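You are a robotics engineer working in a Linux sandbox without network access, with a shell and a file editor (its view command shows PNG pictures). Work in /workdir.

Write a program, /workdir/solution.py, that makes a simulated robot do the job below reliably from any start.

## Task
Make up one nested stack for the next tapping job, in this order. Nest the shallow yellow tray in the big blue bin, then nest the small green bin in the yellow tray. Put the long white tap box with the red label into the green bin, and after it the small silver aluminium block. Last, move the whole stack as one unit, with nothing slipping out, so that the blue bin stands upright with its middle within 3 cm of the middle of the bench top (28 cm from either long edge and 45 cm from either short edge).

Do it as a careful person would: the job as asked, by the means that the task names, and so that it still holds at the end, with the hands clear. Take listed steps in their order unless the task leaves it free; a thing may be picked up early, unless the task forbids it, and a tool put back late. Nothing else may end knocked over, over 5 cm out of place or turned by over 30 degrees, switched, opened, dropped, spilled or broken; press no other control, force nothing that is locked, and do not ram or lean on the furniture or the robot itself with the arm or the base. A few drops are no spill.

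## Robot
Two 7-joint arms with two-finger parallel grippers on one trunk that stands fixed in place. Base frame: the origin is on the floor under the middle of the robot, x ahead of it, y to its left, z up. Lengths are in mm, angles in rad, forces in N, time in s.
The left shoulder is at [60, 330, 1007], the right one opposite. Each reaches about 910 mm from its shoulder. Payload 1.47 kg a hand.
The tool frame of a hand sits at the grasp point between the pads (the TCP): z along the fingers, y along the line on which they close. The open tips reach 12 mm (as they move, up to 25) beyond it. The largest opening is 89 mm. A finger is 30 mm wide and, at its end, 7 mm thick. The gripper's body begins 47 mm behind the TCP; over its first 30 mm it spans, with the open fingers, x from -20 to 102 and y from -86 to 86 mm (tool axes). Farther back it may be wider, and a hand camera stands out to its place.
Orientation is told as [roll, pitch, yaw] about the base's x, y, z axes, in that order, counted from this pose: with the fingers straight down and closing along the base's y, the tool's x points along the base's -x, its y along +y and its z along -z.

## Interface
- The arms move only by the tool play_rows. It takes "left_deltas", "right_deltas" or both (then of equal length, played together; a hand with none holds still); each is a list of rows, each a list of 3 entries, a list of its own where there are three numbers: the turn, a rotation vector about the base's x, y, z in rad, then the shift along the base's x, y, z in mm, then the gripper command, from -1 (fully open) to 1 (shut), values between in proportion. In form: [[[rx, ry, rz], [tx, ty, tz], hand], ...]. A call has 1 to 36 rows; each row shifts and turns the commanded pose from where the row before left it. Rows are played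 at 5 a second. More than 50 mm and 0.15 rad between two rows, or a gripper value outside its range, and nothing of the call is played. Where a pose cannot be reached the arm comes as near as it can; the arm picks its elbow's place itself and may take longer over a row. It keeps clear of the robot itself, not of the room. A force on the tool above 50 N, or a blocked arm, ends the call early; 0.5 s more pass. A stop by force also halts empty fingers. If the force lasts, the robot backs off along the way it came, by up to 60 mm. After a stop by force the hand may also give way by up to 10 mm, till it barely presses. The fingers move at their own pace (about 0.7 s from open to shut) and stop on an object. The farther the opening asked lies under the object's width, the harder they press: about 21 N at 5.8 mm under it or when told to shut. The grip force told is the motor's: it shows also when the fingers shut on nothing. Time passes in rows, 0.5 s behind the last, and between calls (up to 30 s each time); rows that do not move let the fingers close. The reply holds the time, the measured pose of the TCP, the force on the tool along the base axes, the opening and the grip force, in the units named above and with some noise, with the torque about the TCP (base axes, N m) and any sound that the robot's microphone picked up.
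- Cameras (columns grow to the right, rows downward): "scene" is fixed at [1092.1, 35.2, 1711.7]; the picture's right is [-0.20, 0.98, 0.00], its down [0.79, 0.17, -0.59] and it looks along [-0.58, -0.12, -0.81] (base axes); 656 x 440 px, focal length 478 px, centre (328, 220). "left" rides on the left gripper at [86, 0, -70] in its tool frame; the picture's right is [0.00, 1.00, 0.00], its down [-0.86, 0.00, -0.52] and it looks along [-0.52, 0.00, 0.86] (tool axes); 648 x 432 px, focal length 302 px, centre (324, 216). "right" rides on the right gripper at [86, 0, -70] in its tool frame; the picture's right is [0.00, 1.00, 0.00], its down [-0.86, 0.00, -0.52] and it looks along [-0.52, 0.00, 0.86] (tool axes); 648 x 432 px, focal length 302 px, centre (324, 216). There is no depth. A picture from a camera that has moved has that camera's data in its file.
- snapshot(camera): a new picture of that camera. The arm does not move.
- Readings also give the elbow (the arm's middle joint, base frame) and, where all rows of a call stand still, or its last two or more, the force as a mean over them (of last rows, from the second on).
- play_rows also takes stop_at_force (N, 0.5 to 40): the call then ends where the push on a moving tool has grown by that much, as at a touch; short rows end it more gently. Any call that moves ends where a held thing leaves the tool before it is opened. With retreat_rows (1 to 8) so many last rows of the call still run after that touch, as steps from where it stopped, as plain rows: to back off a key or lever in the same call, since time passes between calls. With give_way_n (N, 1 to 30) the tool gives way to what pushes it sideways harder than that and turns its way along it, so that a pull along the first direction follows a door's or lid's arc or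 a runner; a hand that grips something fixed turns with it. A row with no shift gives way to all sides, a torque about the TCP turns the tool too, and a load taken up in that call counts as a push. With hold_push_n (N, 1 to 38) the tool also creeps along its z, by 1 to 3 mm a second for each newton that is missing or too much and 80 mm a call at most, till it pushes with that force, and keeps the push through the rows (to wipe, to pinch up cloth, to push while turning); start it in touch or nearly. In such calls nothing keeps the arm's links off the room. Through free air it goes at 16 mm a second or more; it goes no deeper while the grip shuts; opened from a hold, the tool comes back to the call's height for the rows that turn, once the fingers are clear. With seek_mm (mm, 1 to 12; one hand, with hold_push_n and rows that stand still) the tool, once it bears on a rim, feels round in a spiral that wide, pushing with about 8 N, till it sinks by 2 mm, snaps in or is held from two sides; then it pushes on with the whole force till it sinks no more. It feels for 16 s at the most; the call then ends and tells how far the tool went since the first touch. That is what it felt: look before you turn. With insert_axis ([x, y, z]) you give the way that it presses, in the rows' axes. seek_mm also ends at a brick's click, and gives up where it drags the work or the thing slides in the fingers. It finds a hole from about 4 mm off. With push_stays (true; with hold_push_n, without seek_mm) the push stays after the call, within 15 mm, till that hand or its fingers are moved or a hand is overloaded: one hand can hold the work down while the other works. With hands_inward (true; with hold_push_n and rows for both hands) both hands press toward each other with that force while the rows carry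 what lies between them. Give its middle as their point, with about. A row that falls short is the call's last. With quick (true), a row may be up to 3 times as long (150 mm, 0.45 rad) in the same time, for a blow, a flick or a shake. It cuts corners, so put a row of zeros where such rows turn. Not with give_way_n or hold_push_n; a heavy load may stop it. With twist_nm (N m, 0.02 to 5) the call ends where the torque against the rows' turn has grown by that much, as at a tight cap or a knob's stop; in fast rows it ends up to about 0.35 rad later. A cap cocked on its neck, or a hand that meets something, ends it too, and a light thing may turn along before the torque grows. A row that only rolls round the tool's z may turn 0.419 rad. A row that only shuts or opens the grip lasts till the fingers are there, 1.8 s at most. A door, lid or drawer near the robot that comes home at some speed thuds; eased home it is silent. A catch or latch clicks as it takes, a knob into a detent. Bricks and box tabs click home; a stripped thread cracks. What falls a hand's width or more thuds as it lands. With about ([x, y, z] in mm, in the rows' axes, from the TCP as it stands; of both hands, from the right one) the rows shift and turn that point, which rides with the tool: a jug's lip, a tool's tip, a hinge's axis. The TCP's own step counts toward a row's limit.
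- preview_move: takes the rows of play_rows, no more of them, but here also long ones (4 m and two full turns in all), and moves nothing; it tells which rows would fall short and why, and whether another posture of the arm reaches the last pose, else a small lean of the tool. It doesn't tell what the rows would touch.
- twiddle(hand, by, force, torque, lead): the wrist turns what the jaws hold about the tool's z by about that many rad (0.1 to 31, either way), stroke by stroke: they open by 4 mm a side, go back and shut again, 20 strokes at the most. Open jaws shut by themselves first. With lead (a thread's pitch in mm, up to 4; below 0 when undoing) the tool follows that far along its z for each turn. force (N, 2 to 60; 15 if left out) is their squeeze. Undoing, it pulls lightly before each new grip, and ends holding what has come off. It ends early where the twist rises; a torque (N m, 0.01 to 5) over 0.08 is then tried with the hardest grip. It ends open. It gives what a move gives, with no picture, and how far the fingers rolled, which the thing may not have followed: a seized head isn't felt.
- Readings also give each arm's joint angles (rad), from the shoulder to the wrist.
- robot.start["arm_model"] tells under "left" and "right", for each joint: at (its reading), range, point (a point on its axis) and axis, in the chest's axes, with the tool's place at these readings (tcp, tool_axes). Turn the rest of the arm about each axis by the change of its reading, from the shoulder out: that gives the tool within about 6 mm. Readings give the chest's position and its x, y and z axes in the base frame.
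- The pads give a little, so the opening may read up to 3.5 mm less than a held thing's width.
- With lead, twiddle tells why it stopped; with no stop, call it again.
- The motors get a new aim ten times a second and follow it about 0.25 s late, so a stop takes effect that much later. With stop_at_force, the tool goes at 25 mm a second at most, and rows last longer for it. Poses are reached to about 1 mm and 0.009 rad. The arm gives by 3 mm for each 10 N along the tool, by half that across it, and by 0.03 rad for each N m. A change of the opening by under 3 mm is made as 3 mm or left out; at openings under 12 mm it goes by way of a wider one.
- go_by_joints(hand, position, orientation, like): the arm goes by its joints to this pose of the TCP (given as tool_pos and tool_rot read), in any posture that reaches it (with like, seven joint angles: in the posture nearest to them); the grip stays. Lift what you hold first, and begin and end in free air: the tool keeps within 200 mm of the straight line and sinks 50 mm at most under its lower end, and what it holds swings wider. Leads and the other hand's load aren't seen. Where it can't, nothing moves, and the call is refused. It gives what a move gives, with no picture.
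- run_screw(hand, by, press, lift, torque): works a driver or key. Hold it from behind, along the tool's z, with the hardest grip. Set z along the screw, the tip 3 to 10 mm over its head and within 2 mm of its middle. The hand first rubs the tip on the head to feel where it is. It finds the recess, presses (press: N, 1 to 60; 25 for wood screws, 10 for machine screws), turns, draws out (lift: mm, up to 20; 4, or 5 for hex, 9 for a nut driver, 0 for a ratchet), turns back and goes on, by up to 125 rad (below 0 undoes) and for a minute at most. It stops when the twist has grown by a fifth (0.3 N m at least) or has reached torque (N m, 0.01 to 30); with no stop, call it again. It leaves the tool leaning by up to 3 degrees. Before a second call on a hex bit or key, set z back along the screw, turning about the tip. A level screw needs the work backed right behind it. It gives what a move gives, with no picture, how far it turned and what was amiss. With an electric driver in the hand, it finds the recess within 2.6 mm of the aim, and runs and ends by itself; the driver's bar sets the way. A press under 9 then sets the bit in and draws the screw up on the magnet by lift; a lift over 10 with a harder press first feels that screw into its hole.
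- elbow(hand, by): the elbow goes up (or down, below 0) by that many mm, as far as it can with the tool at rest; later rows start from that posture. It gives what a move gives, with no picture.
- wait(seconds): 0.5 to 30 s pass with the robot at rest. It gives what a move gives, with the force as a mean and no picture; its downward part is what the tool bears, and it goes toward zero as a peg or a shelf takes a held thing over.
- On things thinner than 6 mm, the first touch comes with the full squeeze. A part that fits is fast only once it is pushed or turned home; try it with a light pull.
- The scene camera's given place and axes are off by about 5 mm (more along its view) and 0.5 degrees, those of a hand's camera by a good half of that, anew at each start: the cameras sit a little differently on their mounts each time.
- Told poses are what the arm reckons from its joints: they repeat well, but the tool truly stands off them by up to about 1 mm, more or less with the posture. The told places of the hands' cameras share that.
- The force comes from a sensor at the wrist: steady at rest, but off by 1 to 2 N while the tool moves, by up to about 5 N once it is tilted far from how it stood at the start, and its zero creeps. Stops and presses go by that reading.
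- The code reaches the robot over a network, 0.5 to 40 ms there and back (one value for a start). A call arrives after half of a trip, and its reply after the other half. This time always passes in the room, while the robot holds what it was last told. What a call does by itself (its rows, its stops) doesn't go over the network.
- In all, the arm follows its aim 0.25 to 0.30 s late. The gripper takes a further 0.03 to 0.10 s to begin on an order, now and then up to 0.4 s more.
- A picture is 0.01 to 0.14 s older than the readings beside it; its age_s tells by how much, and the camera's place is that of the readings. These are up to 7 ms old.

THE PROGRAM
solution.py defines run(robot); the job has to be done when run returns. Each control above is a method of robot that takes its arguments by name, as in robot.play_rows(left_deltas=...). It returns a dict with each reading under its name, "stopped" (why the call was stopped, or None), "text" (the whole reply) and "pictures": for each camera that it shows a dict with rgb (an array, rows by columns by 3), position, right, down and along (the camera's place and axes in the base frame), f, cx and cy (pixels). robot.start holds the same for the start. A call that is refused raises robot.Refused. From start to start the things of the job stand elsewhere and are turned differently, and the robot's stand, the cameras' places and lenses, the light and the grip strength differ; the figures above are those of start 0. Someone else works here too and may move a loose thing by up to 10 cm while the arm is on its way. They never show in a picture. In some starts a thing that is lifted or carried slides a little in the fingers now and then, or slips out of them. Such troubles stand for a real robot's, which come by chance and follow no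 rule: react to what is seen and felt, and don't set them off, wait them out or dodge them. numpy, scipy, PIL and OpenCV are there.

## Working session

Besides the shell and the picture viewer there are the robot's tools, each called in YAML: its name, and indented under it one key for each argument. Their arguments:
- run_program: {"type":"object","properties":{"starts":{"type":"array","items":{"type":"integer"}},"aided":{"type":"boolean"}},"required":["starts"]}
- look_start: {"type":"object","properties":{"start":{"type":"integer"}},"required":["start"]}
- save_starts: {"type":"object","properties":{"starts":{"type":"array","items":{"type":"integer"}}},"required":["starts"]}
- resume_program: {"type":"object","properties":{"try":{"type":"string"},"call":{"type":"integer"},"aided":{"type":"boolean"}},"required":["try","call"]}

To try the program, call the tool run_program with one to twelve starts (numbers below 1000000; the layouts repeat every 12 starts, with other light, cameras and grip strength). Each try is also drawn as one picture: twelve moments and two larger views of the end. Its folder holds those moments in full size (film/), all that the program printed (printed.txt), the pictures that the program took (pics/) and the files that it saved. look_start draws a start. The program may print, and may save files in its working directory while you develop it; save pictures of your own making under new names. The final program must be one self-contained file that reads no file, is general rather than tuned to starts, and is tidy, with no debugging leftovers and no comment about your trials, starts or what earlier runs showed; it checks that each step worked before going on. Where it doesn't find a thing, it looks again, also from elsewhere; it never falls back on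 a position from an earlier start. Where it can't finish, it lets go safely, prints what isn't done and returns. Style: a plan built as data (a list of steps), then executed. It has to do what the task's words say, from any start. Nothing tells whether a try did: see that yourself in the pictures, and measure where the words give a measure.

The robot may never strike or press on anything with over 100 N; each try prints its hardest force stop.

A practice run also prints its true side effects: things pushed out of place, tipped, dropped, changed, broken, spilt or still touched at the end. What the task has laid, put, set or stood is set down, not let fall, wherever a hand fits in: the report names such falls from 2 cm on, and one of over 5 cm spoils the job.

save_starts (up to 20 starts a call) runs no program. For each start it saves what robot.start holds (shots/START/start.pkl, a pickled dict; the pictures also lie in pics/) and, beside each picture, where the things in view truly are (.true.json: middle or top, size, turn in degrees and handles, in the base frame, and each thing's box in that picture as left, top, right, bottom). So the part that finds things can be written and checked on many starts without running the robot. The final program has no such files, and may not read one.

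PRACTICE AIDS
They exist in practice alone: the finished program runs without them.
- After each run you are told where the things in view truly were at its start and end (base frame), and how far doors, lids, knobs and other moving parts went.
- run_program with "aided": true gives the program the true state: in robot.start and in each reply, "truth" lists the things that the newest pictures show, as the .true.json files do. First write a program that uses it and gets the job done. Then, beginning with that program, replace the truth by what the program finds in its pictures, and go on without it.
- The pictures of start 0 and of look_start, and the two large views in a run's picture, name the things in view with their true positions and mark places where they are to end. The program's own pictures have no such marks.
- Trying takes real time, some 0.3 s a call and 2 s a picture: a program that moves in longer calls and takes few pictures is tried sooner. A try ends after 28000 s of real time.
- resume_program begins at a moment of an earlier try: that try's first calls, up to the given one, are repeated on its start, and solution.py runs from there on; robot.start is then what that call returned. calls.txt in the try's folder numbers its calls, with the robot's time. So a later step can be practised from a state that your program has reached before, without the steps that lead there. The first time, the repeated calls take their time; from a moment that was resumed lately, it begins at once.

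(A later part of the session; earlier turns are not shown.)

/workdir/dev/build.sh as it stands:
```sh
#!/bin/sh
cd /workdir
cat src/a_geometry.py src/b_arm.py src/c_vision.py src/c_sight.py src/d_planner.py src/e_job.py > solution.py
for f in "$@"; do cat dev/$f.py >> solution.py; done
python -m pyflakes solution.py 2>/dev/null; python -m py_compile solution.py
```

```bash
cd /workdir; cat src/c_vision.py src/c_sight.py
```

```text
# ---------------------------------------------------------------- fitting outlines to pictures

# Per colour: the differences of red, green and blue that are all large, and the range in which the least counts.
COLOURS = {
    "blue": ([(-1, 0, 1), (0, -1, 1)], (0.08, 0.40)),
    "yellow": ([(1, 0, -1), (0, 1, -1)], (0.18, 0.50)),
    "green": ([(-1, 1, 0), (0, 1, -1)], (0.06, 0.30)),
    "red": ([(1, -1, 0), (1, 0, -1), (1, -2, 1)], (0.10, 0.41)),
}
PLAIN, FULL = 1.05, 1.5         # what a pixel counts that is plainly, or fully, of a colour
LIP, LIP_HEIGHT = 4.5, 4.0      # a bin's rim stands out by this much from its walls, and its outer face is this high

# The edges of an open finger as its hand's camera sees them: ends (y from the pad), faces, points.
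FINGER_EDGES = [
    ((-10, 0, 9.4), (10, 0, 9.5), (0, -1, 0), (0, 0, 1), 10),
    ((-13.9, 0, 7), (-13.9, 0, -22), (0, -1, 0), (-1, 0, 0), 10),
    ((15, 7.9, 9), (15, 7.9, -2), (1, 0, 0), (0, 1, 0), 8),
    ((8, 14.1, -2), (8, 14.1, -22), (1, 0, 0), (0, 1, 0), 8),
    ((15, 2.5, 9.9), (15, 6, 9.9), (1, 0, 0), (0, 0, 1), 6),
]

CHANCE = 0.35       # about so much of an outline finds some edge wherever it is laid
FAR = 1e5


class Fit(namedtuple("Fit", "pose agreeing seen spread")):
    """A pose, how many of the outline's visible points agree with it, and its uncertainty in mm."""

    @property
    def support(self):
        return self.agreeing / (self.seen + 4)

    @property
    def evidence(self):
        return self.agreeing - CHANCE * self.seen


class Outline(namedtuple("Outline", "points faces_a faces_b trust colour")):
    """Points along a thing's edges, the normals of the two faces that meet at each, and how surely it shows.

    With a colour, the outline is the border of that colour; without, any contrast counts.
    """

    @classmethod
    def along(cls, edges, colour=None):
        """From (start, end, normal, normal, number of points, trust) of each edge."""
        parts = [(np.linspace(start, end, 2 * count + 1)[1::2], np.tile(a, (count, 1)), np.tile(b, (count, 1)),
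                  np.full(count, trust)) for start, end, a, b, count, trust in edges]
        return cls(*(np.concatenate(part).astype(float) for part in zip(*parts)), colour)

    @classmethod
    def of(cls, thing):
        return cls.of_bin(thing) if thing.wall else cls.of_box(thing)

    @classmethod
    def of_box(cls, box):
        axes, edges = np.eye(3), []
        for (i, j), first, second in itertools.product(((0, 2), (1, 2), (0, 1)), (-1, 1), (-1, 1)):
            a, b, run = first * axes[i], second * axes[j], 0.92 * axes[3 - i - j] * box.half
            middle = (a + b) * box.half
            edges.append((middle - run, middle + run, a, b, 4 + int(run.sum() / 4.5), 1.0))
        return cls.along(edges)

    @classmethod
    def of_bin(cls, thing):
        """The rim's upper and lower edge, and the foot unless that is in another bin's shade."""
        axes, edges = np.eye(3), []
        for i, side in itertools.product((0, 1), (-1, 1)):
            out, run = side * axes[i], 0.92 * axes[1 - i] * thing.half
            rim = (out + UP) * thing.half + LIP * out - UP
            lip, foot = rim - LIP_HEIGHT * UP - out, (out - UP) * thing.half + 0.5 * out
            edges += [(rim - run, rim + run, out, UP, 20, 1.0),
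                      (lip - run, lip + run, out, -UP, 20, 0.4 if thing.holder else 0.1)]
            if not thing.holder:
                edges.append((foot - run, foot + run, out - UP * LIP / (2 * thing.half[2]), -UP, 20, 0.3))
        return cls.along(edges, thing.mark)

    @classmethod
    def of_slots(cls, bench):
        x, _, z = bench.half
        return cls.along([((-x, slot + side * SLOT_WIDTH / 2, z), (x, slot + side * SLOT_WIDTH / 2, z),
                           (0, side, -20), UP, 24, 1.0) for slot in SLOTS for side in (-1, 1)], "dark")

    @classmethod
    def of_ends(cls, bench):
        x, y, z = bench.half
        return cls.along([((end, -y, z), (end, y, z), (1, 0, 0), UP, 60, 1.0) for end in (-x, x)])

    @classmethod
    def of_fingers(cls):
        pad = np.array([0, FULL_OPENING / 2, 0])
        return cls.along([((start + pad) * mirror, (end + pad) * mirror, a * mirror, b * mirror, count, 1.0)
                          for mirror in np.array([(1, 1, 1), (1, -1, 1)]) for start, end, a, b, count in FINGER_EDGES],
                         "dark")

    def thinned(self, every):
        return Outline(*(part[::every] for part in self[:4]), self.colour)


class View:
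    """One picture of a hand's camera."""

    def __init__(self, picture, arm, hands=None):
        self.rgb = picture["rgb"].astype(np.float32)
        self.focal, self.centre = picture["f"], np.array([picture["cx"], picture["cy"]]) - 0.5
        self.arm, self.tool, self.hands = arm, arm.pose, hands
        self.size = np.array(self.rgb.shape[1::-1])
        self.nearest = np.full(self.rgb.shape[:2], FAR, np.float32)
        self.images = {}

    @property
    def camera(self):
        return self.tool @ self.arm.mount

    def image(self, colour):
        """How much each pixel is of this colour; for no colour, the picture's logarithm."""
        if colour not in self.images:
            rgb = cv2.GaussianBlur(self.rgb, (0, 0), 0.6)
            if colour is None:
                self.images[colour] = np.log(rgb + 20)
            elif colour == "dark":
                self.images[colour] = -np.log(rgb.max(axis=2) + 20) / 0.3
            else:
                differences, (none, full) = COLOURS[colour]
                gap = (rgb @ np.float32(differences).T).min(axis=2) / (rgb.max(axis=2) + 25)
                self.images[colour] = FULL * np.clip((gap - none) / (full - none), 0, 1)
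        return self.images[colour]

    def depths(self, boxes):
        """For every fourth pixel, how far away the nearest of these boxes is."""
        grid = np.stack(np.meshgrid(*(np.arange(2, size, 4) for size in self.size)), axis=-1)
        rays = np.dstack([(grid - self.centre) / self.focal, np.ones(grid.shape[:2])])
        nearest = np.full(grid.shape[:2], FAR)
        for pose, half in zip(*boxes):
            local = inverse(pose) @ self.camera
            slowness = 1 / (local[:3, :3] @ rays.reshape(-1, 3).T + 1e-9)
            middle, width = -local[:3, 3:] * slowness, half[:, None] * np.abs(slowness)
            enter, leave = (middle - width).max(axis=0), (middle + width).min(axis=0)
            nearest = np.minimum(nearest, np.where((enter > 5) & (enter < leave), enter, FAR).reshape(nearest.shape))
        return nearest.astype(np.float32)

    def hide_behind(self, boxes):
        nearest = cv2.erode(self.depths(boxes), np.ones((3, 3), np.uint8))
        self.nearest = cv2.resize(nearest, tuple(self.size.tolist()), interpolation=cv2.INTER_NEAREST)

    def colour_on(self, colour, boxes):
        """How much of this colour shows where these boxes are."""
        return np.count_nonzero((self.image(colour)[2::4, 2::4] > PLAIN) & (self.depths(boxes) < FAR))

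    def sample(self, image, pixels, how=cv2.INTER_LINEAR):
        return cv2.remap(image, np.ascontiguousarray(pixels, np.float32), None, how, borderMode=cv2.BORDER_REPLICATE)

    def pixels(self, local):
        """Pixels of points given in the camera's frame, and whether nothing known hides them."""
        depth = np.maximum(local[..., 2], 1.0)
        pixels = self.centre + self.focal * local[..., :2] / depth[..., None]
        inside = np.all((pixels > 3) & (pixels < self.size - 4), axis=-1) & (depth > 20)
        return pixels, inside & (self.sample(self.nearest, pixels, cv2.INTER_NEAREST) > depth - 14)

    def is_tinted(self, colours, points):
        """For those of the points that are in sight, whether they are plainly of one of these colours."""
        pixels, clear = self.pixels(transform(inverse(self.camera), points)[None])
        return np.max([self.sample(self.image(colour), pixels) for colour in colours], axis=0)[clear] > PLAIN

    def trace(self, outline, poses):
        """The outline at each pose: pixels, outward normals in the picture, pixels per mm, visibility."""
        local = (inverse(self.camera) @ poses).astype(np.float32)
        points, a, b, tangents = (part.astype(np.float32) @ local[:, :3, :3].swapaxes(1, 2) for part in
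                                  (*outline[:3], np.cross(outline.faces_a, outline.faces_b)))
        points += local[:, None, :3, 3]
        edge_on = 0 if outline.colour else 0.15 * np.linalg.norm(points, axis=2)
        a_seen, b_seen = ((faces * points).sum(axis=2) < -edge_on for faces in (a, b))
        pixels, clear = self.pixels(points)
        normals = np.cross(points, tangents)[..., :2] * np.where(a_seen, 1, -1).astype(np.float32)[..., None]
        normals /= np.linalg.norm(normals, axis=2, keepdims=True) + 1e-6
        visible = clear & ((a_seen != b_seen) if outline.colour else (a_seen | b_seen))
        return pixels, normals, self.focal / np.maximum(points[..., 2], 1.0), visible

    def contrast(self, colour, inner, outer):
        """How clearly (up to 1) an outline runs between these pixels."""
        step = self.sample(self.image(colour), inner) - self.sample(self.image(colour), outer)
        if colour:
            return np.tanh(step)
        tint = step - step.mean(axis=-1, keepdims=True)
        return np.tanh(np.linalg.norm(step + 2 * tint, axis=-1) / 0.45)


def rough_scores(outline, views, poses, slack):
    """How well each pose explains the pictures, give or take so many mm."""
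    scores = []
    for first in range(0, len(poses), 4000):
        total = 0.0
        for view in views:
            pixels, normals, scale, visible = view.trace(outline, poses[first:first + 4000])
            aside = normals * np.maximum(slack * scale, 1.5)[..., None]
            contrast = view.contrast(outline.colour, pixels - aside, pixels + aside)
            total += (visible * (contrast - CHANCE * outline.trust)).sum(axis=1)
        scores.append(total)
    return np.concatenate(scores)


def edge_planes(outline, view, pose, reach):
    """Seek the edge within reach (mm) of each visible point of the outline.

    Gives the points' numbers, the planes through the camera in which their edges lie, each edge's
    strength, and the size of a pixel there.
    """
    pixels, normals, scale, visible = (part[0] for part in view.trace(outline, pose[None]))
    pixels, normals, scale = pixels[visible], normals[visible], scale[visible]
    if not len(pixels):
        return np.zeros(0, int), np.zeros((0, 4)), np.zeros(0), np.zeros(0)
    limit = np.maximum(reach * scale, 2.0)[:, None]
    offsets = np.linspace(-1, 1, 2 * int(2 * limit.max()) + 1) * limit
    across = pixels[:, None] + offsets[..., None] * normals[:, None]
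    response = view.contrast(outline.colour, across - normals[:, None], across + normals[:, None])
    sharpness = np.arctanh(response.clip(-0.999999, 0.999999))
    peaks = np.zeros(response.shape, bool)
    peaks[:, 1:-1] = (sharpness[:, 1:-1] >= sharpness[:, :-2]) & (sharpness[:, 1:-1] > sharpness[:, 2:])
    best = np.argmax(peaks * response * (1 - 0.5 * (offsets / limit) ** 2), axis=1).clip(1, offsets.shape[1] - 2)
    rows = np.arange(len(best))
    before, peak, after = (sharpness[rows, best + k] for k in (-1, 0, 1))
    nudge = np.clip(0.5 * (before - after) / np.minimum(before - 2 * peak + after, -1e-6), -0.5, 0.5)
    found = pixels + (offsets[rows, best] + nudge * (offsets[:, 1] - offsets[:, 0]))[:, None] * normals
    along = normals[:, ::-1] * (1, -1)
    crossing = np.abs(view.contrast(outline.colour, (found - along)[:, None], (found + along)[:, None])[:, 0])
    strength = (peaks * response)[rows, best] - crossing
    if outline.colour in COLOURS:
        aside = np.maximum(2 * scale, 2.0)[:, None] * normals
        strength = np.minimum(strength, view.contrast(outline.colour, (found - aside)[None], (found + aside)[None])[0])
    planes = np.column_stack([normals, -((found - view.centre) * normals).sum(axis=1) / view.focal])
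    planes = planes / np.linalg.norm(planes, axis=1)[:, None] @ view.camera[:3, :3].T
    return np.flatnonzero(visible), np.column_stack([planes, -planes @ view.camera[:3, 3]]), strength.clip(0), 1 / scale


def refine(outline, views, pose, freedom, pivot=None, reaches=(7, 4, 2.5, 2)):
    """Pull the pose onto the edges in the pictures.

    Freedom is how far it may be expected to shift along (mm) and turn about (degrees) the axes of
    the pivot, by default the base's axes at the thing's middle.
    """
    pivot = pose_of(pose[:3, 3]) if pivot is None else pivot
    stiffness = np.diag(1 / (np.array(freedom) * np.repeat((1, np.pi / 180), 3)) ** 2)
    start, change = inverse(pivot) @ pose, np.zeros(6)
    for reach in reaches:
        shown, planes, strength, pixel = (np.concatenate(part) for part in
                                          zip(*(edge_planes(outline, view, pose, reach) for view in views)))
        planes, noise = planes @ pivot, 0.6 + 0.9 * pixel
        for _ in range(4):
            local = transform(inverse(pivot) @ pose, outline.points[shown])
            misses = (planes[:, :3] * local).sum(axis=1) + planes[:, 3]
            slopes = np.column_stack([planes[:, :3], np.cross(local - change[:3], planes[:, :3])])
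            weights = 0.25 * strength / noise ** 2 / (1 + (misses / (0.4 * reach * noise)) ** 2) ** 2
            information = slopes.T @ (weights[:, None] * slopes) + stiffness
            change -= np.linalg.solve(information, slopes.T @ (weights * misses) + stiffness @ change)
            pose = pivot @ pose_of(change[:3], spin(change[3:])) @ start
    agree = np.minimum(strength / 0.4, 1) * (np.abs(misses) < 1.5 * noise)
    spread = np.sqrt(np.linalg.eigvalsh(np.linalg.inv(information)[:2, :2]).max())
    return Fit(pose, agree.sum(), np.maximum(agree, outline.trust[shown]).sum(), spread)


# ---------------------------------------------------------------- finding things

# How freely a fit may shift (mm) and turn (degrees).
RESTING = (8, 8, 3, 0.3, 0.3, 5)
TUMBLED = (8, 8, 8, 6, 6, 6)
GRIPPED = (6, 1.5, 4, 5, 6, 2)
PINCHED = (4, 1, 1.5, 1.5, 1, 1)
# The share of an outline that has to agree with the pictures for a fit to be believed, or to be beyond doubt.
LIKELY, SURE = 0.52, 0.76


def best_of(outline, views, poses, slack):
    return poses[np.argmax(rough_scores(outline, views, poses, slack))]


def likeliest(outline, views, poses, slack, count):
    """The poses that explain the pictures best, no two of them alike."""
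    scores = rough_scores(outline, views, poses, slack)
    for _ in range(count):
        best = poses[np.argmax(scores)]
        scores[(np.linalg.norm(poses[:, :3, 3] - best[:3, 3], axis=1) < 4 * slack)
               & (np.abs((poses[:, :3, :2] * best[:3, :2]).sum(axis=1)).min(axis=1) > 0.96)] = -np.inf
        yield best


def search(thing, views, poses, freedom, seeds=5):
    """The fits that grow from the likeliest of these poses."""
    if not len(poses):
        return []
    outline, fits = Outline.of(thing), []
    for seed in likeliest(outline.thinned(3), views, poses, 6 if thing.wall else 3, seeds):
        if freedom is TUMBLED:
            tilts = span(8, 4)
            seed = best_of(outline, views, variations(seed, z=span(10, 5), roll=tilts, pitch=tilts, yaw=tilts), 4)
        seed = best_of(outline, views, variations(seed, x=span(9, 3), y=span(9, 3), yaw=span(9, 3)), 2.5)
        fits.append(refine(outline, views, seed, freedom))
    return fits


class Sight:
    """Keeps the poses of the bench and the things in step with the hands' pictures."""

    def __init__(self, robot, arms, things, bench):
        self.robot, self.arms, self.things, self.bench = robot, arms, things, bench

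    def look(self, arm):
        arm.readings.update(self.robot.wait(seconds=0.5))
        hands = Boxes.union([hand_boxes(round(each.width)).placed(each.pose) for each in self.arms])
        return View(self.robot.snapshot(camera=arm.side)["pictures"][arm.side], arm, hands)

    def calibrate(self, arm, views):
        """Find how a camera sits on its hand from the open fingers, the one dark thing in all its pictures."""
        picture = self.robot.start["pictures"][arm.side]
        brightest = np.max([picture["rgb"]] + [view.rgb for view in views if view.arm is arm], axis=0)
        view, outline = View(dict(picture, rgb=brightest), arm), Outline.of_fingers()
        rough = best_of(outline, [view], variations(view.tool, view.camera, span(7, 1), span(7, 1), span(12, 1)), 0.8)
        fit = refine(outline, [view], rough, (2, 2, 3, 0.15, 0.15, 0.15), view.camera, reaches=(1.2, 0.8))
        if fit.support > 0.65:
            arm.mount = inverse(fit.pose) @ view.camera

    def others(self, thing):
        return [other.boxes() for other in self.things.values() if other is not thing and other.pose is not None]

    def screen(self, views, thing):
        """Mask what the hands and the other things hide of this one."""
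        others = [Boxes(boxes.poses, boxes.halves + (3, 3, 0)) for boxes in self.others(thing)]
        for view in views:
            view.hide_behind(Boxes.union([view.hands] + others))

    def locate_bench(self, views):
        """The slots give the bench's height, heading and distance, and its ends the rest."""
        self.screen(views, self.bench)
        slots, ends = Outline.of_slots(self.bench), Outline.of_ends(self.bench)
        poses = variations(self.bench.pose, x=span(200, 6), z=span(40, 10), yaw=span(10, 1))
        across = refine(slots, views, best_of(slots.thinned(3), views, poses, 5), (10, 0.01, 10, 0.01, 0.01, 1))
        poses = variations(across.pose, y=span(250, 3))
        along = refine(ends, views, best_of(ends, views, poses, 3), (0.01, 10, 0.01, 0.01, 0.01, 0.01))
        if min(across.support, along.support) < CHANCE:
            return False
        self.bench.pose = along.pose
        return True

    def marked_spots(self, thing, views, step, within):
        """Spots over the bench, a step apart, within so many mm of where the thing's mark shows."""
        x, y = np.meshgrid(*(span(half + 30, 2) for half in self.bench.half[:2]))
        plane = transform(self.bench.pose, np.dstack([x, y, np.full(x.shape, self.bench.half[2] + 2 * thing.half[2])]))
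        shown = np.zeros(x.shape, bool)
        for view in views:
            pixels, clear = view.pixels(transform(inverse(view.camera), plane))
            if thing.mark == "hole":
                dark = view.sample(view.image("dark"), pixels)
                ring = (np.abs(np.hypot(*np.mgrid[-9:10, -9:10]) - 7) < 2).astype(np.uint8)
                darkest, lightest = cv2.dilate(dark, ring), cv2.erode(dark, ring)
                shown |= clear & (dark - darkest > 1 + darkest - lightest)
            else:
                shown |= clear & (cv2.erode(view.sample(view.image(thing.mark), pixels), np.ones((3, 3))) > PLAIN)
        near = cv2.distanceTransform((~shown).astype(np.uint8), cv2.DIST_L2, 3) < within / 2
        return plane[::step // 2, ::step // 2][near[::step // 2, ::step // 2]]

    def loose(self):
        return [thing for thing in self.things.values() if not any(arm.held is thing for arm in self.arms)]

    def bins_for(self, thing):
        """The standing bins that are large enough to hold the thing, the outermost first."""
        return [other for other in self.loose() if other.wall and other.pose is not None
                and other.half[0] > thing.half.max() and other.tilt() < 4]

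    def standing(self, thing, spots, attitudes):
        """The thing in each attitude at each spot, its lowest corner on the bench or on a bin's floor."""
        ground = np.full(len(spots), self.bench.top())
        for other in self.bins_for(thing):
            ground[other.covers(spots)] = other.floor()
        poses = np.tile(attitudes, (len(spots), 1, 1, 1))
        poses[..., :2, 3] = spots[:, None, :2]
        poses[..., 2, 3] = ground[:, None] + thing.rise(attitudes)
        return poses.reshape(-1, 4, 4)

    def level_fits(self, thing, views):
        spots = self.marked_spots(thing, views, *((12, thing.half[1]) if thing.wall else (6, 18)))
        attitudes = variations(np.eye(4), yaw=np.arange(0, 180, min(10, 900 / thing.half[0])))
        return search(thing, views, self.standing(thing, spots, attitudes), RESTING)

    def tumbled_fits(self, thing, views):
        """Fits of a thing that may lean on another, lie on top of one or lie on its side."""
        spots = self.marked_spots(thing, views, *((16, thing.half[1]) if thing.wall else (8, 32)))
        if not thing.wall and thing.pose is not None:
            around = variations(thing.pose, x=span(96, 8), y=span(96, 8))[:, :3, 3]
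            spots = np.vstack([spots, around])
        headings = variations(np.eye(4), yaw=np.arange(0, 180, 10))

        def tipped(angles, directions):
            return np.concatenate([headings @ turn("z", way) @ turn("x", angle) @ turn("z", -way)
                                   for angle in angles for way in directions])

        leaning = np.concatenate([tipped((12, 24, 36), range(0, 360, 45)), tipped((50, 65, 90), range(0, 360, 90))])
        lying = self.standing(thing, spots, np.concatenate([headings, tipped((12,), range(0, 360, 90))]))
        poses = [self.standing(thing, spots, leaning)] + [shift(z=height) @ lying for height in (20, 40, 60, 80)]
        return search(thing, views, np.concatenate(poses), TUMBLED, seeds=16)

    def weighed(self, thing, views, fit):
        """The fit counts less as far as the thing's colour shows on the bench beside it, or a bin's on its top."""
        shares = []
        if thing.mark in COLOURS:
            hull = Boxes(fit.pose[None], thing.half[None] + 12)
            top = Boxes((shift(z=self.bench.half[2]) @ self.bench.pose)[None], self.bench.half[None] - 20)
            within, total = (30 + sum(view.colour_on(thing.mark, boxes) for view in views)
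                             for boxes in (hull, Boxes.union([hull, top])))
            shares.append(within / total)
        if not thing.wall:
            face = np.array(list(itertools.product(span(0.9, 0.15), span(0.8, 0.4), (1,)))) * thing.half
            colours = [other.mark for other in self.things.values() if other.wall]
            tinted = np.concatenate([view.is_tinted(colours, transform(fit.pose, face)) for view in views])
            shares.append(1 - tinted.sum() / (len(tinted) + 1))
        return fit._replace(agreeing=fit.agreeing * min(1.0, 1.1 * min(shares)))

    def is_credible(self, thing, fit):
        """Whether a fit found afresh is definite and, for a box, does not cut into another thing."""
        return (fit.support > LIKELY and fit.spread < 4
                and (thing.wall or all(thing.hull(fit.pose).gap(other) > -6 for other in self.others(thing))))

    def locate(self, thing, views, wanted=True, needed=LIKELY, anyhow=False):
        """Update the thing's pose, and tell whether it was seen.

        It is sought where it was, then standing wherever its mark shows, then (anyhow) in any attitude.
        One that is not wanted just now is sought only if it is seen to be gone, and updated only if plain to see.
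        """
        self.screen(views, thing)
        best = Fit(None, 0, 0, np.inf)
        if thing.pose is not None:
            freedom = RESTING if thing.tilt() < 1 else TUMBLED
            best = self.weighed(thing, views, refine(Outline.of(thing), views, thing.pose, freedom))
        for fits, due in ((self.level_fits, wanted or best.evidence < -3), (self.tumbled_fits, anyhow)):
            if due and best.support < SURE:
                rivals = [self.weighed(thing, views, fit) for fit in fits(thing, views)]
                rival = max((fit for fit in rivals if self.is_credible(thing, fit)),
                            key=lambda fit: fit.evidence, default=best)
                if best.support < LIKELY or rival.evidence > 1.15 * best.evidence + 2:
                    best = rival
        seen = best.support > needed if wanted else best.support > SURE and best.spread < 1.8
        if seen:
            self.believe(thing, best.pose)
        return seen

    def review(self, views, *wanted):
        """Update all that the pictures show, and tell whether the wanted things were seen."""
        seen = [thing for thing in self.loose() if self.locate(thing, views, thing in wanted)]
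        return all(thing in seen for thing in wanted)

    def confirms(self, views, thing, leeway=10):
        """Whether the thing is seen where it is believed to be. A close view is too partial to follow it farther."""
        expected = thing.pose
        return self.review(views, thing) and is_near(expected, thing.pose, leeway, 0.6 * leeway)

    def believe(self, thing, pose):
        """Take this for the thing's pose. If it stands level, its height also tells of the bench's."""
        if not thing.wall:
            pose = thing.face_up(pose)
        level = self.standing(thing, pose[None, :3, 3], turn("z", heading(pose))[None])[0]
        if is_near(pose, level, 7, 3):
            correction = shift(z=0.3 * (pose[2, 3] - level[2, 3]))
            for other in [self.bench, *self.loose()]:
                other.pose = None if other.pose is None else correction @ other.pose
            pose = correction @ level
        if thing.pose is not None and pose[:3, 0] @ thing.pose[:3, 0] < 0:
            pose = pose @ turn("z", 180)
        self.relocate(thing, pose)
        for each in self.loose():
            each.holder = next((other for other in reversed(self.bins_for(each))
                                if each.pose is not None and each.is_inside(other)), None)

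    def relocate(self, thing, pose):
        """Move the thing, and what it holds along with it."""
        for other in self.things.values():
            if other.holder is thing and thing.pose is not None:
                self.relocate(other, pose @ inverse(thing.pose) @ other.pose)
        thing.pose = pose

    def held_pose(self, arm, view):
        """Where the held thing really sits in the fingers. A bin hangs level from its wall; a box may swing."""
        thing, outline, expected = arm.held, Outline.of(arm.held), view.tool @ inverse(arm.grasp.hold)
        self.screen([view], thing)
        lengthwise, slides = span(thing.half[0] + 10, 2), span(15, 2.5)
        if thing.wall:
            pivot = view.tool @ turn("y", np.degrees(np.arcsin(-view.tool[2, 0])))
            freedom, seeds = PINCHED, [best_of(outline, [view], variations(expected, pivot, x=lengthwise), 2)]
        else:
            slid = variations(expected, view.tool, x=lengthwise, z=slides)
            swung = variations(expected, view.tool, x=slides, z=slides, roll=span(8, 8), pitch=span(36, 3))
            freedom, seeds = GRIPPED, [seed for poses in (slid, swung) for seed in likeliest(outline, [view], poses, 1.5, 6)]
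        fits = [self.weighed(thing, [view], refine(outline, [view], seed, freedom, view.tool, reaches=(3, 2, 1.5)))
                for seed in [expected] + seeds]
        fit = max(fits, key=lambda fit: fit.evidence - np.sqrt(distance(fit.pose, expected))
                  - degrees_between(fit.pose, expected) / 3)
        return fit.pose if fit.support > LIKELY else expected
```

```bash
cd /workdir; cat src/d_planner.py; cat dev/tail.py dev/drop.py dev/show.py dev/sets.py dev/pr.sh; ls runs
```

```text
# ---------------------------------------------------------------- choosing grasps and places

# A grasp: the tool's pose in the thing's frame before the fingers shut (approach) and after (hold).
Grasp = namedtuple("Grasp", "cost approach hold width opening")
Place = namedtuple("Place", "cost pose")
Transfer = namedtuple("Transfer", "arm grasp place")

LEANS = (0, -10, 10, -20, 20, -30, 30, -40, 40)
PUSH_OPENING = 36.0
RELEASE = 8.0       # how much wider than the thing the fingers open to let go


def wall_grasps(thing, depth=20.0, sides=(0, 90, 180, 270)):
    """Pinches of a bin's walls; the hand may lean in the plane of the wall."""
    for side, along, flip, lean in itertools.product(sides, (0, -22, 22), (0, 180), LEANS):
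        out = thing.half[1 if side % 180 == 0 else 0] - thing.wall / 2
        pose = (turn("z", side) @ shift(along, out, thing.half[2] - depth) @ turn("z", flip) @ FINGERS_DOWN
                @ turn("y", lean) @ shift(z=-tip_depth(thing.wall)))
        for opening in (30, 18):
            cost = abs(lean) / 10 + abs(along) / 15 + out / 60 + (opening < 30)
            yield Grasp(cost, pose, pose, thing.wall, opening)


def box_grasps(thing):
    """Grasps across a solid box; the narrow way it may also be taken with the hand rolled aside."""
    height = 2 * thing.half[2]
    for side in (0, 90, 180, 270):
        length, width = 2 * thing.half[:2] if side % 180 == 0 else 2 * thing.half[1::-1]
        if width > FULL_OPENING - 12:
            continue
        underside = shift(z=-height / 2) @ turn("z", side)
        slides = (0, -0.2 * length, 0.2 * length)
        rolls = (0, -12, 12, -22, 22) if width < 60 else (0,)
        for along, lean, roll, leeway in itertools.product(slides, LEANS, rolls, (19, 11)):
            opening = min(width + leeway, FULL_OPENING)
            corner = 15 * np.sin(np.radians(abs(lean)))
            tips = max(height - 22, 5.0 + corner if roll else max(9.0, 4.5 + corner))
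            raised = (opening / 2 + 7) * np.sin(np.radians(abs(roll)))
            hand = FINGERS_DOWN @ turn("y", lean) @ shift(z=-tip_depth(width))
            approach = underside @ shift(along, 0, tips + raised) @ turn("x", roll) @ hand
            hold = underside @ shift(along, 0, tips + 0.35 * raised) @ hand
            if tips + raised < height - 5:
                yield Grasp(abs(lean) / 10 + abs(along) / 15 + abs(roll) / 4 + (leeway < 19),
                            approach, hold, width, opening)


def standoff(tool, thing):
    """The pose from which the hand goes straight in, its tips just above the thing."""
    back = (thing.top() + 12 - (tool @ shift(z=25))[2, 3]) / max(-tool[2, 2], 0.5)
    return tool @ shift(z=-back)


class Planner:
    """Chooses hand, grasp and place so that all is in reach and the hand stays clear."""

    def __init__(self, arms, things, bench):
        self.arms, self.things, self.bench = arms, things, bench

    def obstacles(self, without=None):
        return Boxes.union([self.bench.boxes()] + [thing.boxes() for thing in self.things.values()
                                                   if thing is not without and thing.pose is not None])

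    def hover(self, tool):
        return at_height(tool, max(self.bench.top() + HOVER, tool[2, 3]))

    def carried(self, thing, pose):
        """The pose raised until the thing passes over everything else."""
        highest = max(other.top() for other in self.things.values() if other is not thing and other.pose is not None)
        return at_height(pose, max(highest + HEADROOM + thing.rise(pose), pose[2, 3] + HEADROOM))

    def has_room(self, thing, grasp, clearance=CLEARANCE):
        """Whether the open hand gets round the thing without touching anything."""
        tool = thing.pose @ grasp.approach
        hand, others = hand_boxes(grasp.opening), self.obstacles(without=thing)
        return (all(hand.placed(pose).gap(others) > clearance for pose in (tool, standoff(tool, thing)))
                and (not thing.wall or hand.placed(tool).gap(thing.boxes()) > clearance))

    def can_take(self, arm, thing, grasp):
        tool = thing.pose @ grasp.approach
        near = standoff(tool, thing)
        lifted = self.carried(thing, thing.pose) @ grasp.hold
        return tool[2, 2] < -0.6 and arm.reaches([self.hover(near), near, tool, lifted]) and self.has_room(thing, grasp)

    def can_set(self, arm, thing, grasp, pose, start, caution=1.0):
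        """Whether the hand gets from the start to where it sets the thing down, and can open there."""
        tool, above = pose @ grasp.hold, self.carried(thing, pose) @ grasp.hold
        return (arm.reaches([above, tool], caution)
                and hand_boxes(grasp.width + RELEASE).placed(tool).gap(self.obstacles(thing)) > caution * CLEARANCE
                and arm.reaches(arm.route(start, above, 40, UP), 0.6 * caution))

    def place_for_held(self, arm, places):
        """The best of the places for the thing as it now sits in the hand, or None."""
        def effort(place):
            return place.cost + distance(place.pose, arm.held.pose) / 200 + degrees_between(place.pose, arm.held.pose) / 60

        for caution, place in itertools.product((0.8, 0.4), sorted(places, key=effort)):
            if self.can_set(arm, arm.held, arm.grasp, place.pose, arm.pose, caution):
                return place.pose
        return None

    def places_in(self, thing, container):
        """Where the thing may stand on the container's floor, lengthwise and clear of what is in it."""
        room = container.half[:2] - container.wall - thing.half[:2]
        contents = [other.boxes() for other in self.things.values()
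                    if other is not thing and other.holder is container]
        places = []
        for x, y in itertools.product(np.arange(-30, 31, 10), np.arange(-30, 31, 2 if not thing.wall else 6)):
            local = shift(x, y, container.wall - container.half[2] + thing.half[2])
            margin = min(room[0] - abs(x), room[1] - abs(y))
            if contents:
                margin = min(margin, thing.hull(container.pose @ local).gap(Boxes.union(contents)))
            if margin < min(5.5, room.min()):
                continue
            if thing.wall:
                cost = abs(x) / 20 + abs(y) / 6
            else:
                cost = abs(x) / 10 + (-margin / 2 if contents else abs(abs(y) - 8) / 4)
            places += [Place(cost, container.pose @ local @ turn("z", flip)) for flip in (0, 180)]
        return sorted(places, key=lambda place: place.cost)[:40]

    def places_on_bench(self, thing, preferred=None):
        """Free spots near the middle of the bench: the preferred one, then the handiest for both arms."""
        others = Boxes.union([other.hull(other.pose) for other in self.things.values()
                              if other is not thing and other.pose is not None])
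        between = np.mean([arm.shoulder for arm in self.arms], axis=0) + (400, 0, 0)
        room = np.array([240, self.bench.half[1] - 25]) - np.hypot(*thing.half[:2])
        places = [Place(-9, preferred)] if preferred is not None and thing.hull(preferred).gap(others) > 10 else []
        for x, y, yaw in itertools.product(np.linspace(-room[0], room[0], 9), np.linspace(-room[1], room[1], 9),
                                           range(0, 360, 45)):
            pose = self.bench.pose @ shift(x, y, self.bench.half[2] + thing.half[2]) @ turn("z", yaw)
            gap = thing.hull(pose).gap(others)
            if gap > 25:
                places.append(Place(np.linalg.norm((pose[:3, 3] - between)[:2]) / 100 - min(gap, 90) / 30, pose))
        return sorted(places, key=lambda place: place.cost)

    def transfer(self, thing, places):
        """The cheapest way to bring the thing to one of the places, or None."""
        grasps = sorted(wall_grasps(thing) if thing.wall else box_grasps(thing), key=lambda grasp: grasp.cost)
        best, best_cost = None, np.inf
        for grasp, arm in itertools.product(grasps, self.arms):
            if not places or grasp.cost + places[0].cost >= best_cost:
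                break
            if not self.can_take(arm, thing, grasp):
                continue
            start = self.carried(thing, thing.pose) @ grasp.hold
            for place in places:
                if grasp.cost + place.cost >= best_cost:
                    break
                end = place.pose @ grasp.hold
                slack, roll = arm.posture([start, end])
                cost = (grasp.cost + place.cost + abs(roll[1] - roll[0]) / 4
                        + np.maximum(0, 1 - slack / 60).sum() + np.maximum(0, np.abs(roll - np.pi) - 2.4).sum())
                if cost < best_cost and self.can_set(arm, thing, grasp, place.pose, start):
                    best, best_cost = Transfer(arm, grasp, place.pose), cost
        return best

    def by_way_of_bench(self, thing, places):
        """A move to a free spot on the bench from which one of the places can be served, or None."""
        actual = thing.pose
        for spot in self.places_on_bench(thing)[:60]:
            first = self.transfer(thing, [spot])
            if first:
                thing.pose = spot.pose
                second = self.transfer(thing, places)
                thing.pose = actual
                if second:
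                    return first
        return None

    def stack_grasps(self, stack, goal):
        """Pinches of the stack's bin that are in reach all the way: of both its ends, else any one."""
        lifted = shift(z=HEADROOM)
        way = [lifted @ stack.pose] + line(lifted @ stack.pose, lifted @ goal) + [goal]

        def best(arm, sides):
            for grasp in sorted(wall_grasps(stack, 26, sides), key=lambda grasp: grasp.cost):
                tool = stack.pose @ grasp.approach
                if (arm.reaches([self.hover(standoff(tool, stack)), tool] + [pose @ grasp.hold for pose in way])
                        and self.has_room(stack, grasp)):
                    return grasp
            return None

        ends = (270, 90) if stack.pose[1, 0] > 0 else (90, 270)
        grasps = {arm: best(arm, [end]) for arm, end in zip(self.arms, ends)}
        if all(grasps.values()):
            return grasps
        grasps = {arm: best(arm, ends) or best(arm, (0, 180)) for arm in self.arms}
        return next(({arm: grasp} for arm, grasp in grasps.items() if grasp), None)

    def push_to_wall(self, thing, container):
        """(arm, start, end) to slide the thing to the nearer long wall with both fingers' edges, or None."""
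        local = inverse(container.pose) @ thing.pose
        side = 1 if local[1, 3] > 0 else -1
        edge = (side * thing.hull(local).corners()[0][:, 1]).min()
        last = container.half[1] - container.wall - 2 * thing.half[1]
        obstacles, options = self.obstacles(without=thing), []
        for arm, flip, lean in itertools.product(self.arms, (90, 270), LEANS[:3]):
            hand = turn("z", flip) @ FINGERS_DOWN @ turn("y", lean) @ shift(z=-tip_depth(PUSH_OPENING))
            start, end = (container.pose @ shift(local[0, 3], side * (y - 15), container.wall - container.half[2] + 7) @ hand
                          for y in (edge - 6, last - 0.5))
            if (arm.reaches([self.hover(start), start, end])
                    and all(hand_boxes(PUSH_OPENING).placed(pose).gap(obstacles) > 2 for pose in (start, end))):
                effort = distance(arm.pose, start) / 200 + degrees_between(arm.pose, start) / 90 + abs(lean) / 3
                options.append((effort, (arm, start, end)))
        return min(options, key=lambda option: option[0])[1] if options else None



# ---- dev only
import time, traceback, pickle
TRUE={'blue bin':'parts bin','yellow tray':'nut tray','green bin':'pass bin','tap box':'tap box','aluminium block':'aluminium test block'}
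LOG=[]; TRUTH={}; NOW=[]
_f=open('dev.txt','w')
def print(*a): _f.write(' '.join(str(x) for x in a)+'\n'); _f.flush()
_run=run; _carry=Job.carry; _believe=Sight.believe; _above=Job.view_from_above; _locate=Sight.locate; _hold=Sight.held_pose; _lb=Sight.locate_bench
def carry(self,thing,tr,container):
    T=thing.pose@tr.grasp.approach
    print('carry',thing.name,tr.arm.side,'cost %.1f'%tr.grasp.cost,'lean %.0f'%np.degrees(np.arccos(min(1,-T[2,2]))),'to',container and container.name,(inverse(container.pose)@tr.place if container else tr.place)[:2,3].round(),'t',tr.arm.readings['t'],'pic',len(LOG))
    return _carry(self,thing,tr,container)
Job.carry=carry
def above(self,point,*a,**k):
    print('  above',np.round(point),a,'pic',len(LOG)); return _above(self,point,*a,**k)
Job.view_from_above=above
def look(self,arm):
    arm.readings.update(self.robot.wait(seconds=0.5))
    hands = Boxes.union([hand_boxes(round(each.width)).placed(each.pose) for each in self.arms])
    rep=self.robot.snapshot(camera=arm.side)
    now={t['name']:t for t in rep.get('truth',[])}; TRUTH.update(now); NOW[:]=now
    LOG.append(dict(side=arm.side,pic=rep['pictures'][arm.side],tool=arm.pose,width=arm.width,truth=dict(TRUTH),now=list(now),held=arm.held and arm.held.name,t=arm.readings['t'],mount=arm.mount,hands=tuple(hands),
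        bel={n:(t.pose,t.half,t.holder and t.holder.name) for n,t in self.things.items()},bench=self.bench.pose,hold=arm.held and arm.grasp.hold))
    return View(rep['pictures'][arm.side],arm,hands)
Sight.look=look
def terr(thing,tag):
    if TRUE[thing.name] in NOW:
        t=TRUTH[TRUE[thing.name]]; e=thing.pose[:3,3]-t['centre']; a=(heading(thing.pose)-t['yaw']+90)%180-90
        if np.linalg.norm(e)>5 or abs(a)>2.5: print('   ERR',tag,thing.name,e.round(1),round(a,1),'tilt',t['tilt'],'pic',len(LOG)-1)
def believe(self,thing,pose):
    old=thing.pose; _believe(self,thing,pose); terr(thing,'')
    if old is not None and distance(old,thing.pose)>7: print('   moved',thing.name,old[:3,3].round(),'->',thing.pose[:3,3].round(),round(degrees_between(old,thing.pose)),'tilt %.0f'%thing.tilt(),'pic',len(LOG)-1)
Sight.believe=believe
def locate(self,thing,views,wanted=True,**k):
    r=_locate(self,thing,views,wanted,**k)
    if wanted and not r: print('   MISS',thing.name,k,'pic',len(LOG)-1)
    return r
Sight.locate=locate
def hold(self,arm,view):
    old=view.tool@inverse(arm.grasp.hold); new=_hold(self,arm,view); keep=arm.held.pose; arm.held.pose=new; terr(arm.held,'held'); arm.held.pose=keep
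    d=(inverse(view.tool)@new)[:3,3]-(inverse(view.tool)@old)[:3,3]
    if not d.any(): print('   hold unseen',arm.held.name,'pic',len(LOG)-1)
    elif np.linalg.norm(d)>4 or degrees_between(old,new)>3: print('   hold',arm.held.name,d.round(1),round(degrees_between(old,new)),'pic',len(LOG)-1)
    return new
Sight.held_pose=hold
def run(robot):
    t0=time.process_time()
    try: _run(robot)
    except Exception: print(traceback.format_exc())
    finally:
        pickle.dump(LOG,open('log.pkl','wb')); print('cpu %.0f'%(time.process_time()-t0),'pics',len(LOG))

# ---- dev only: let each thing fall once on its way
_sd=Job.set_down; DROPPED=set()
def set_down(self,arm,place,container=None):
    thing=arm.held
    if container and thing.name not in DROPPED:
        DROPPED.add(thing.name)
        rng=np.random.default_rng(int(arm.robot.start['pictures']['scene']['rgb'].sum())+len(DROPPED))
        f=rng.choice([0,.2,.4,.55,.7,.85,1.0])
        roll = np.pi + arm.outward * arm.readings[arm.side + "_joint angles"][6]
        path=arm.route(arm.pose,self.planner.carried(thing,place)@arm.grasp.hold,25,UP,roll); path=path[:int(round(f*len(path)))]
        if path: play({arm:path})
        arm.grip(min(arm.width+25,FULL_OPENING)); arm.robot.wait(seconds=1); arm.grip(0)
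        t={t['name']:t for t in arm.robot.snapshot(camera='scene').get('truth',[])}.get(TRUE[thing.name],{})
        print('DROP',thing.name,f,'width',arm.width,t.get('centre'),'tilt',t.get('tilt'))
        raise Trouble('it left the tool')
    return _sd(self,arm,place,container)
Job.set_down=set_down
# show.py run:pic:thing[:t|b] ...   draws the outline at the true (t) or believed (b) pose
from vdata import *
import vdata
def state(l):
    T={n:Thing(n,**d) for n,d in THINGS.items()}
    for n,(p,h,ho) in l['bel'].items(): T[n].pose=p; T[n].half=h; T[n].holder=ho and T[ho]
    a=FakeArm(l['side']); a.mount=l['mount']; a.pose=l['tool']
    if l['held']: a.held=T[l['held']]; a.held.pose=l['tool']@inverse(l['hold']); a.grasp=namedtuple('G','hold')(l['hold'])
    b=Thing('b',BENCH_SIZE); b.pose=l['bench']
    return View(l['pic'],a,Boxes(*l['hands'])),T,Sight(None,[a],T,b)
def getlog(r,c={}):
    if r not in c: c[r]=load(sorted(glob.glob('/workdir/runs/'+r))[-1])
    return c[r]
if __name__=='__main__':
    ims=[]
    for arg in sys.argv[1:]:
        r,i,n,*m=arg.split(':'); m=m[0] if m else 'b'; L=getlog(r); l=L[int(i)]; v,T,S=state(l)
        t=next(t for k,t in T.items() if k.startswith(n))
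        if 'n' in m: t.pose,t.half,_=L[int(i)+1]['bel'][t.name]
        if 't' in m: t.pose=tpose(l['truth'][TRUE[t.name]])
        S.screen([v],t); o=Outline.of(t); im=None
        if 'c' in m: im=(np.dstack([v.image(t.mark)]*3)*255).astype('u1')
        if t.pose is None: ims.append(v.rgb.astype('u1')); continue
        f=refine(o,[v],t.pose,(PINCHED if t.wall else GRIPPED) if l['held']==t.name else RESTING,v.tool if l['held']==t.name else None)
        im=draw(v,o,t.pose,im); cv2.putText(im,'%s s%.2f n%d'%(arg,f.support,f.seen),(5,15),0,.5,(255,255,255),2); ims.append(im)
    mont(ims,2)
# all logged pictures with a good mount and the true state
from vdata import *
M=pickle.load(open('/workdir/dev/mounts.pkl','rb'))
def every(pattern='0[01]*',first=4):
    for d in sorted(glob.glob('/workdir/runs/'+pattern)):
        if not os.path.exists(d+'/log.pkl') or '009_' in d or os.path.basename(d)<'006': continue
        L=load(d)
        if len(L)<5 or not L[3].get('truth'): continue
        arms={s:FakeArm(s) for s in ('left','right')}
        for s in arms:
            if d in M: arms[s].mount=M[d][s]
            elif 'mount' in L[0]: arms[s].mount=[l for l in L if l['side']==s][-1]['mount']
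            else: arms=None; break
        if not arms: continue
        bench=Thing('bench',(900,560,40)); bench.pose=pose_of(np.array(L[3]['truth']['first spare bench top']['top'])-(0,0,20))@turn('z',90)
        for i,l in enumerate(L):
            if i<first: continue
            a=FakeArm(l['side']); a.mount=arms[l['side']].mount
            v=mkview(l,a)
            if 'hands' in l: v.hands=Boxes(*l['hands'])
            T=mkthings(l); yield os.path.basename(d),i,l,v,T,Sight(None,[a],T,bench)
#!/bin/bash
# print the logs of the newest N runs
for d in $(ls -d /workdir/runs/* | sort -t/ -k4 -n | tail -$1); do echo "== $(basename $d)"; cut -c1-${2:-170} $d/dev.txt | grep -v "${3:-zzzz}"; done
002_start0
003_start0
004_start0
005_start0
006_start0
006_start3
007_start1
007_start2
007_start4
007_start5
007_start6
007_start7
008_start10
008_start11
008_start12
008_start13
008_start14
008_start15
008_start16
008_start17
008_start8
008_start9
009_start0
009_start1
010_start1
010_start2
010_start3
010_start4
010_start5
010_start6
011_start10
011_start11
011_start24
011_start25
011_start26
011_start7
011_start8
011_start9
012_start27
012_start28
012_start29
012_start30
012_start31
012_start32
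012_start33
012_start34
013_start0
013_start1
013_start2
013_start4
```

```bash
cd /workdir; dev/build.sh tail; tail -5 solution.py
```

```text
    t0=time.process_time()
    try: _run(robot)
    except Exception: print(traceback.format_exc())
    finally:
        pickle.dump(LOG,open('log.pkl','wb')); print('cpu %.0f'%(time.process_time()-t0),'pics',len(LOG))
```

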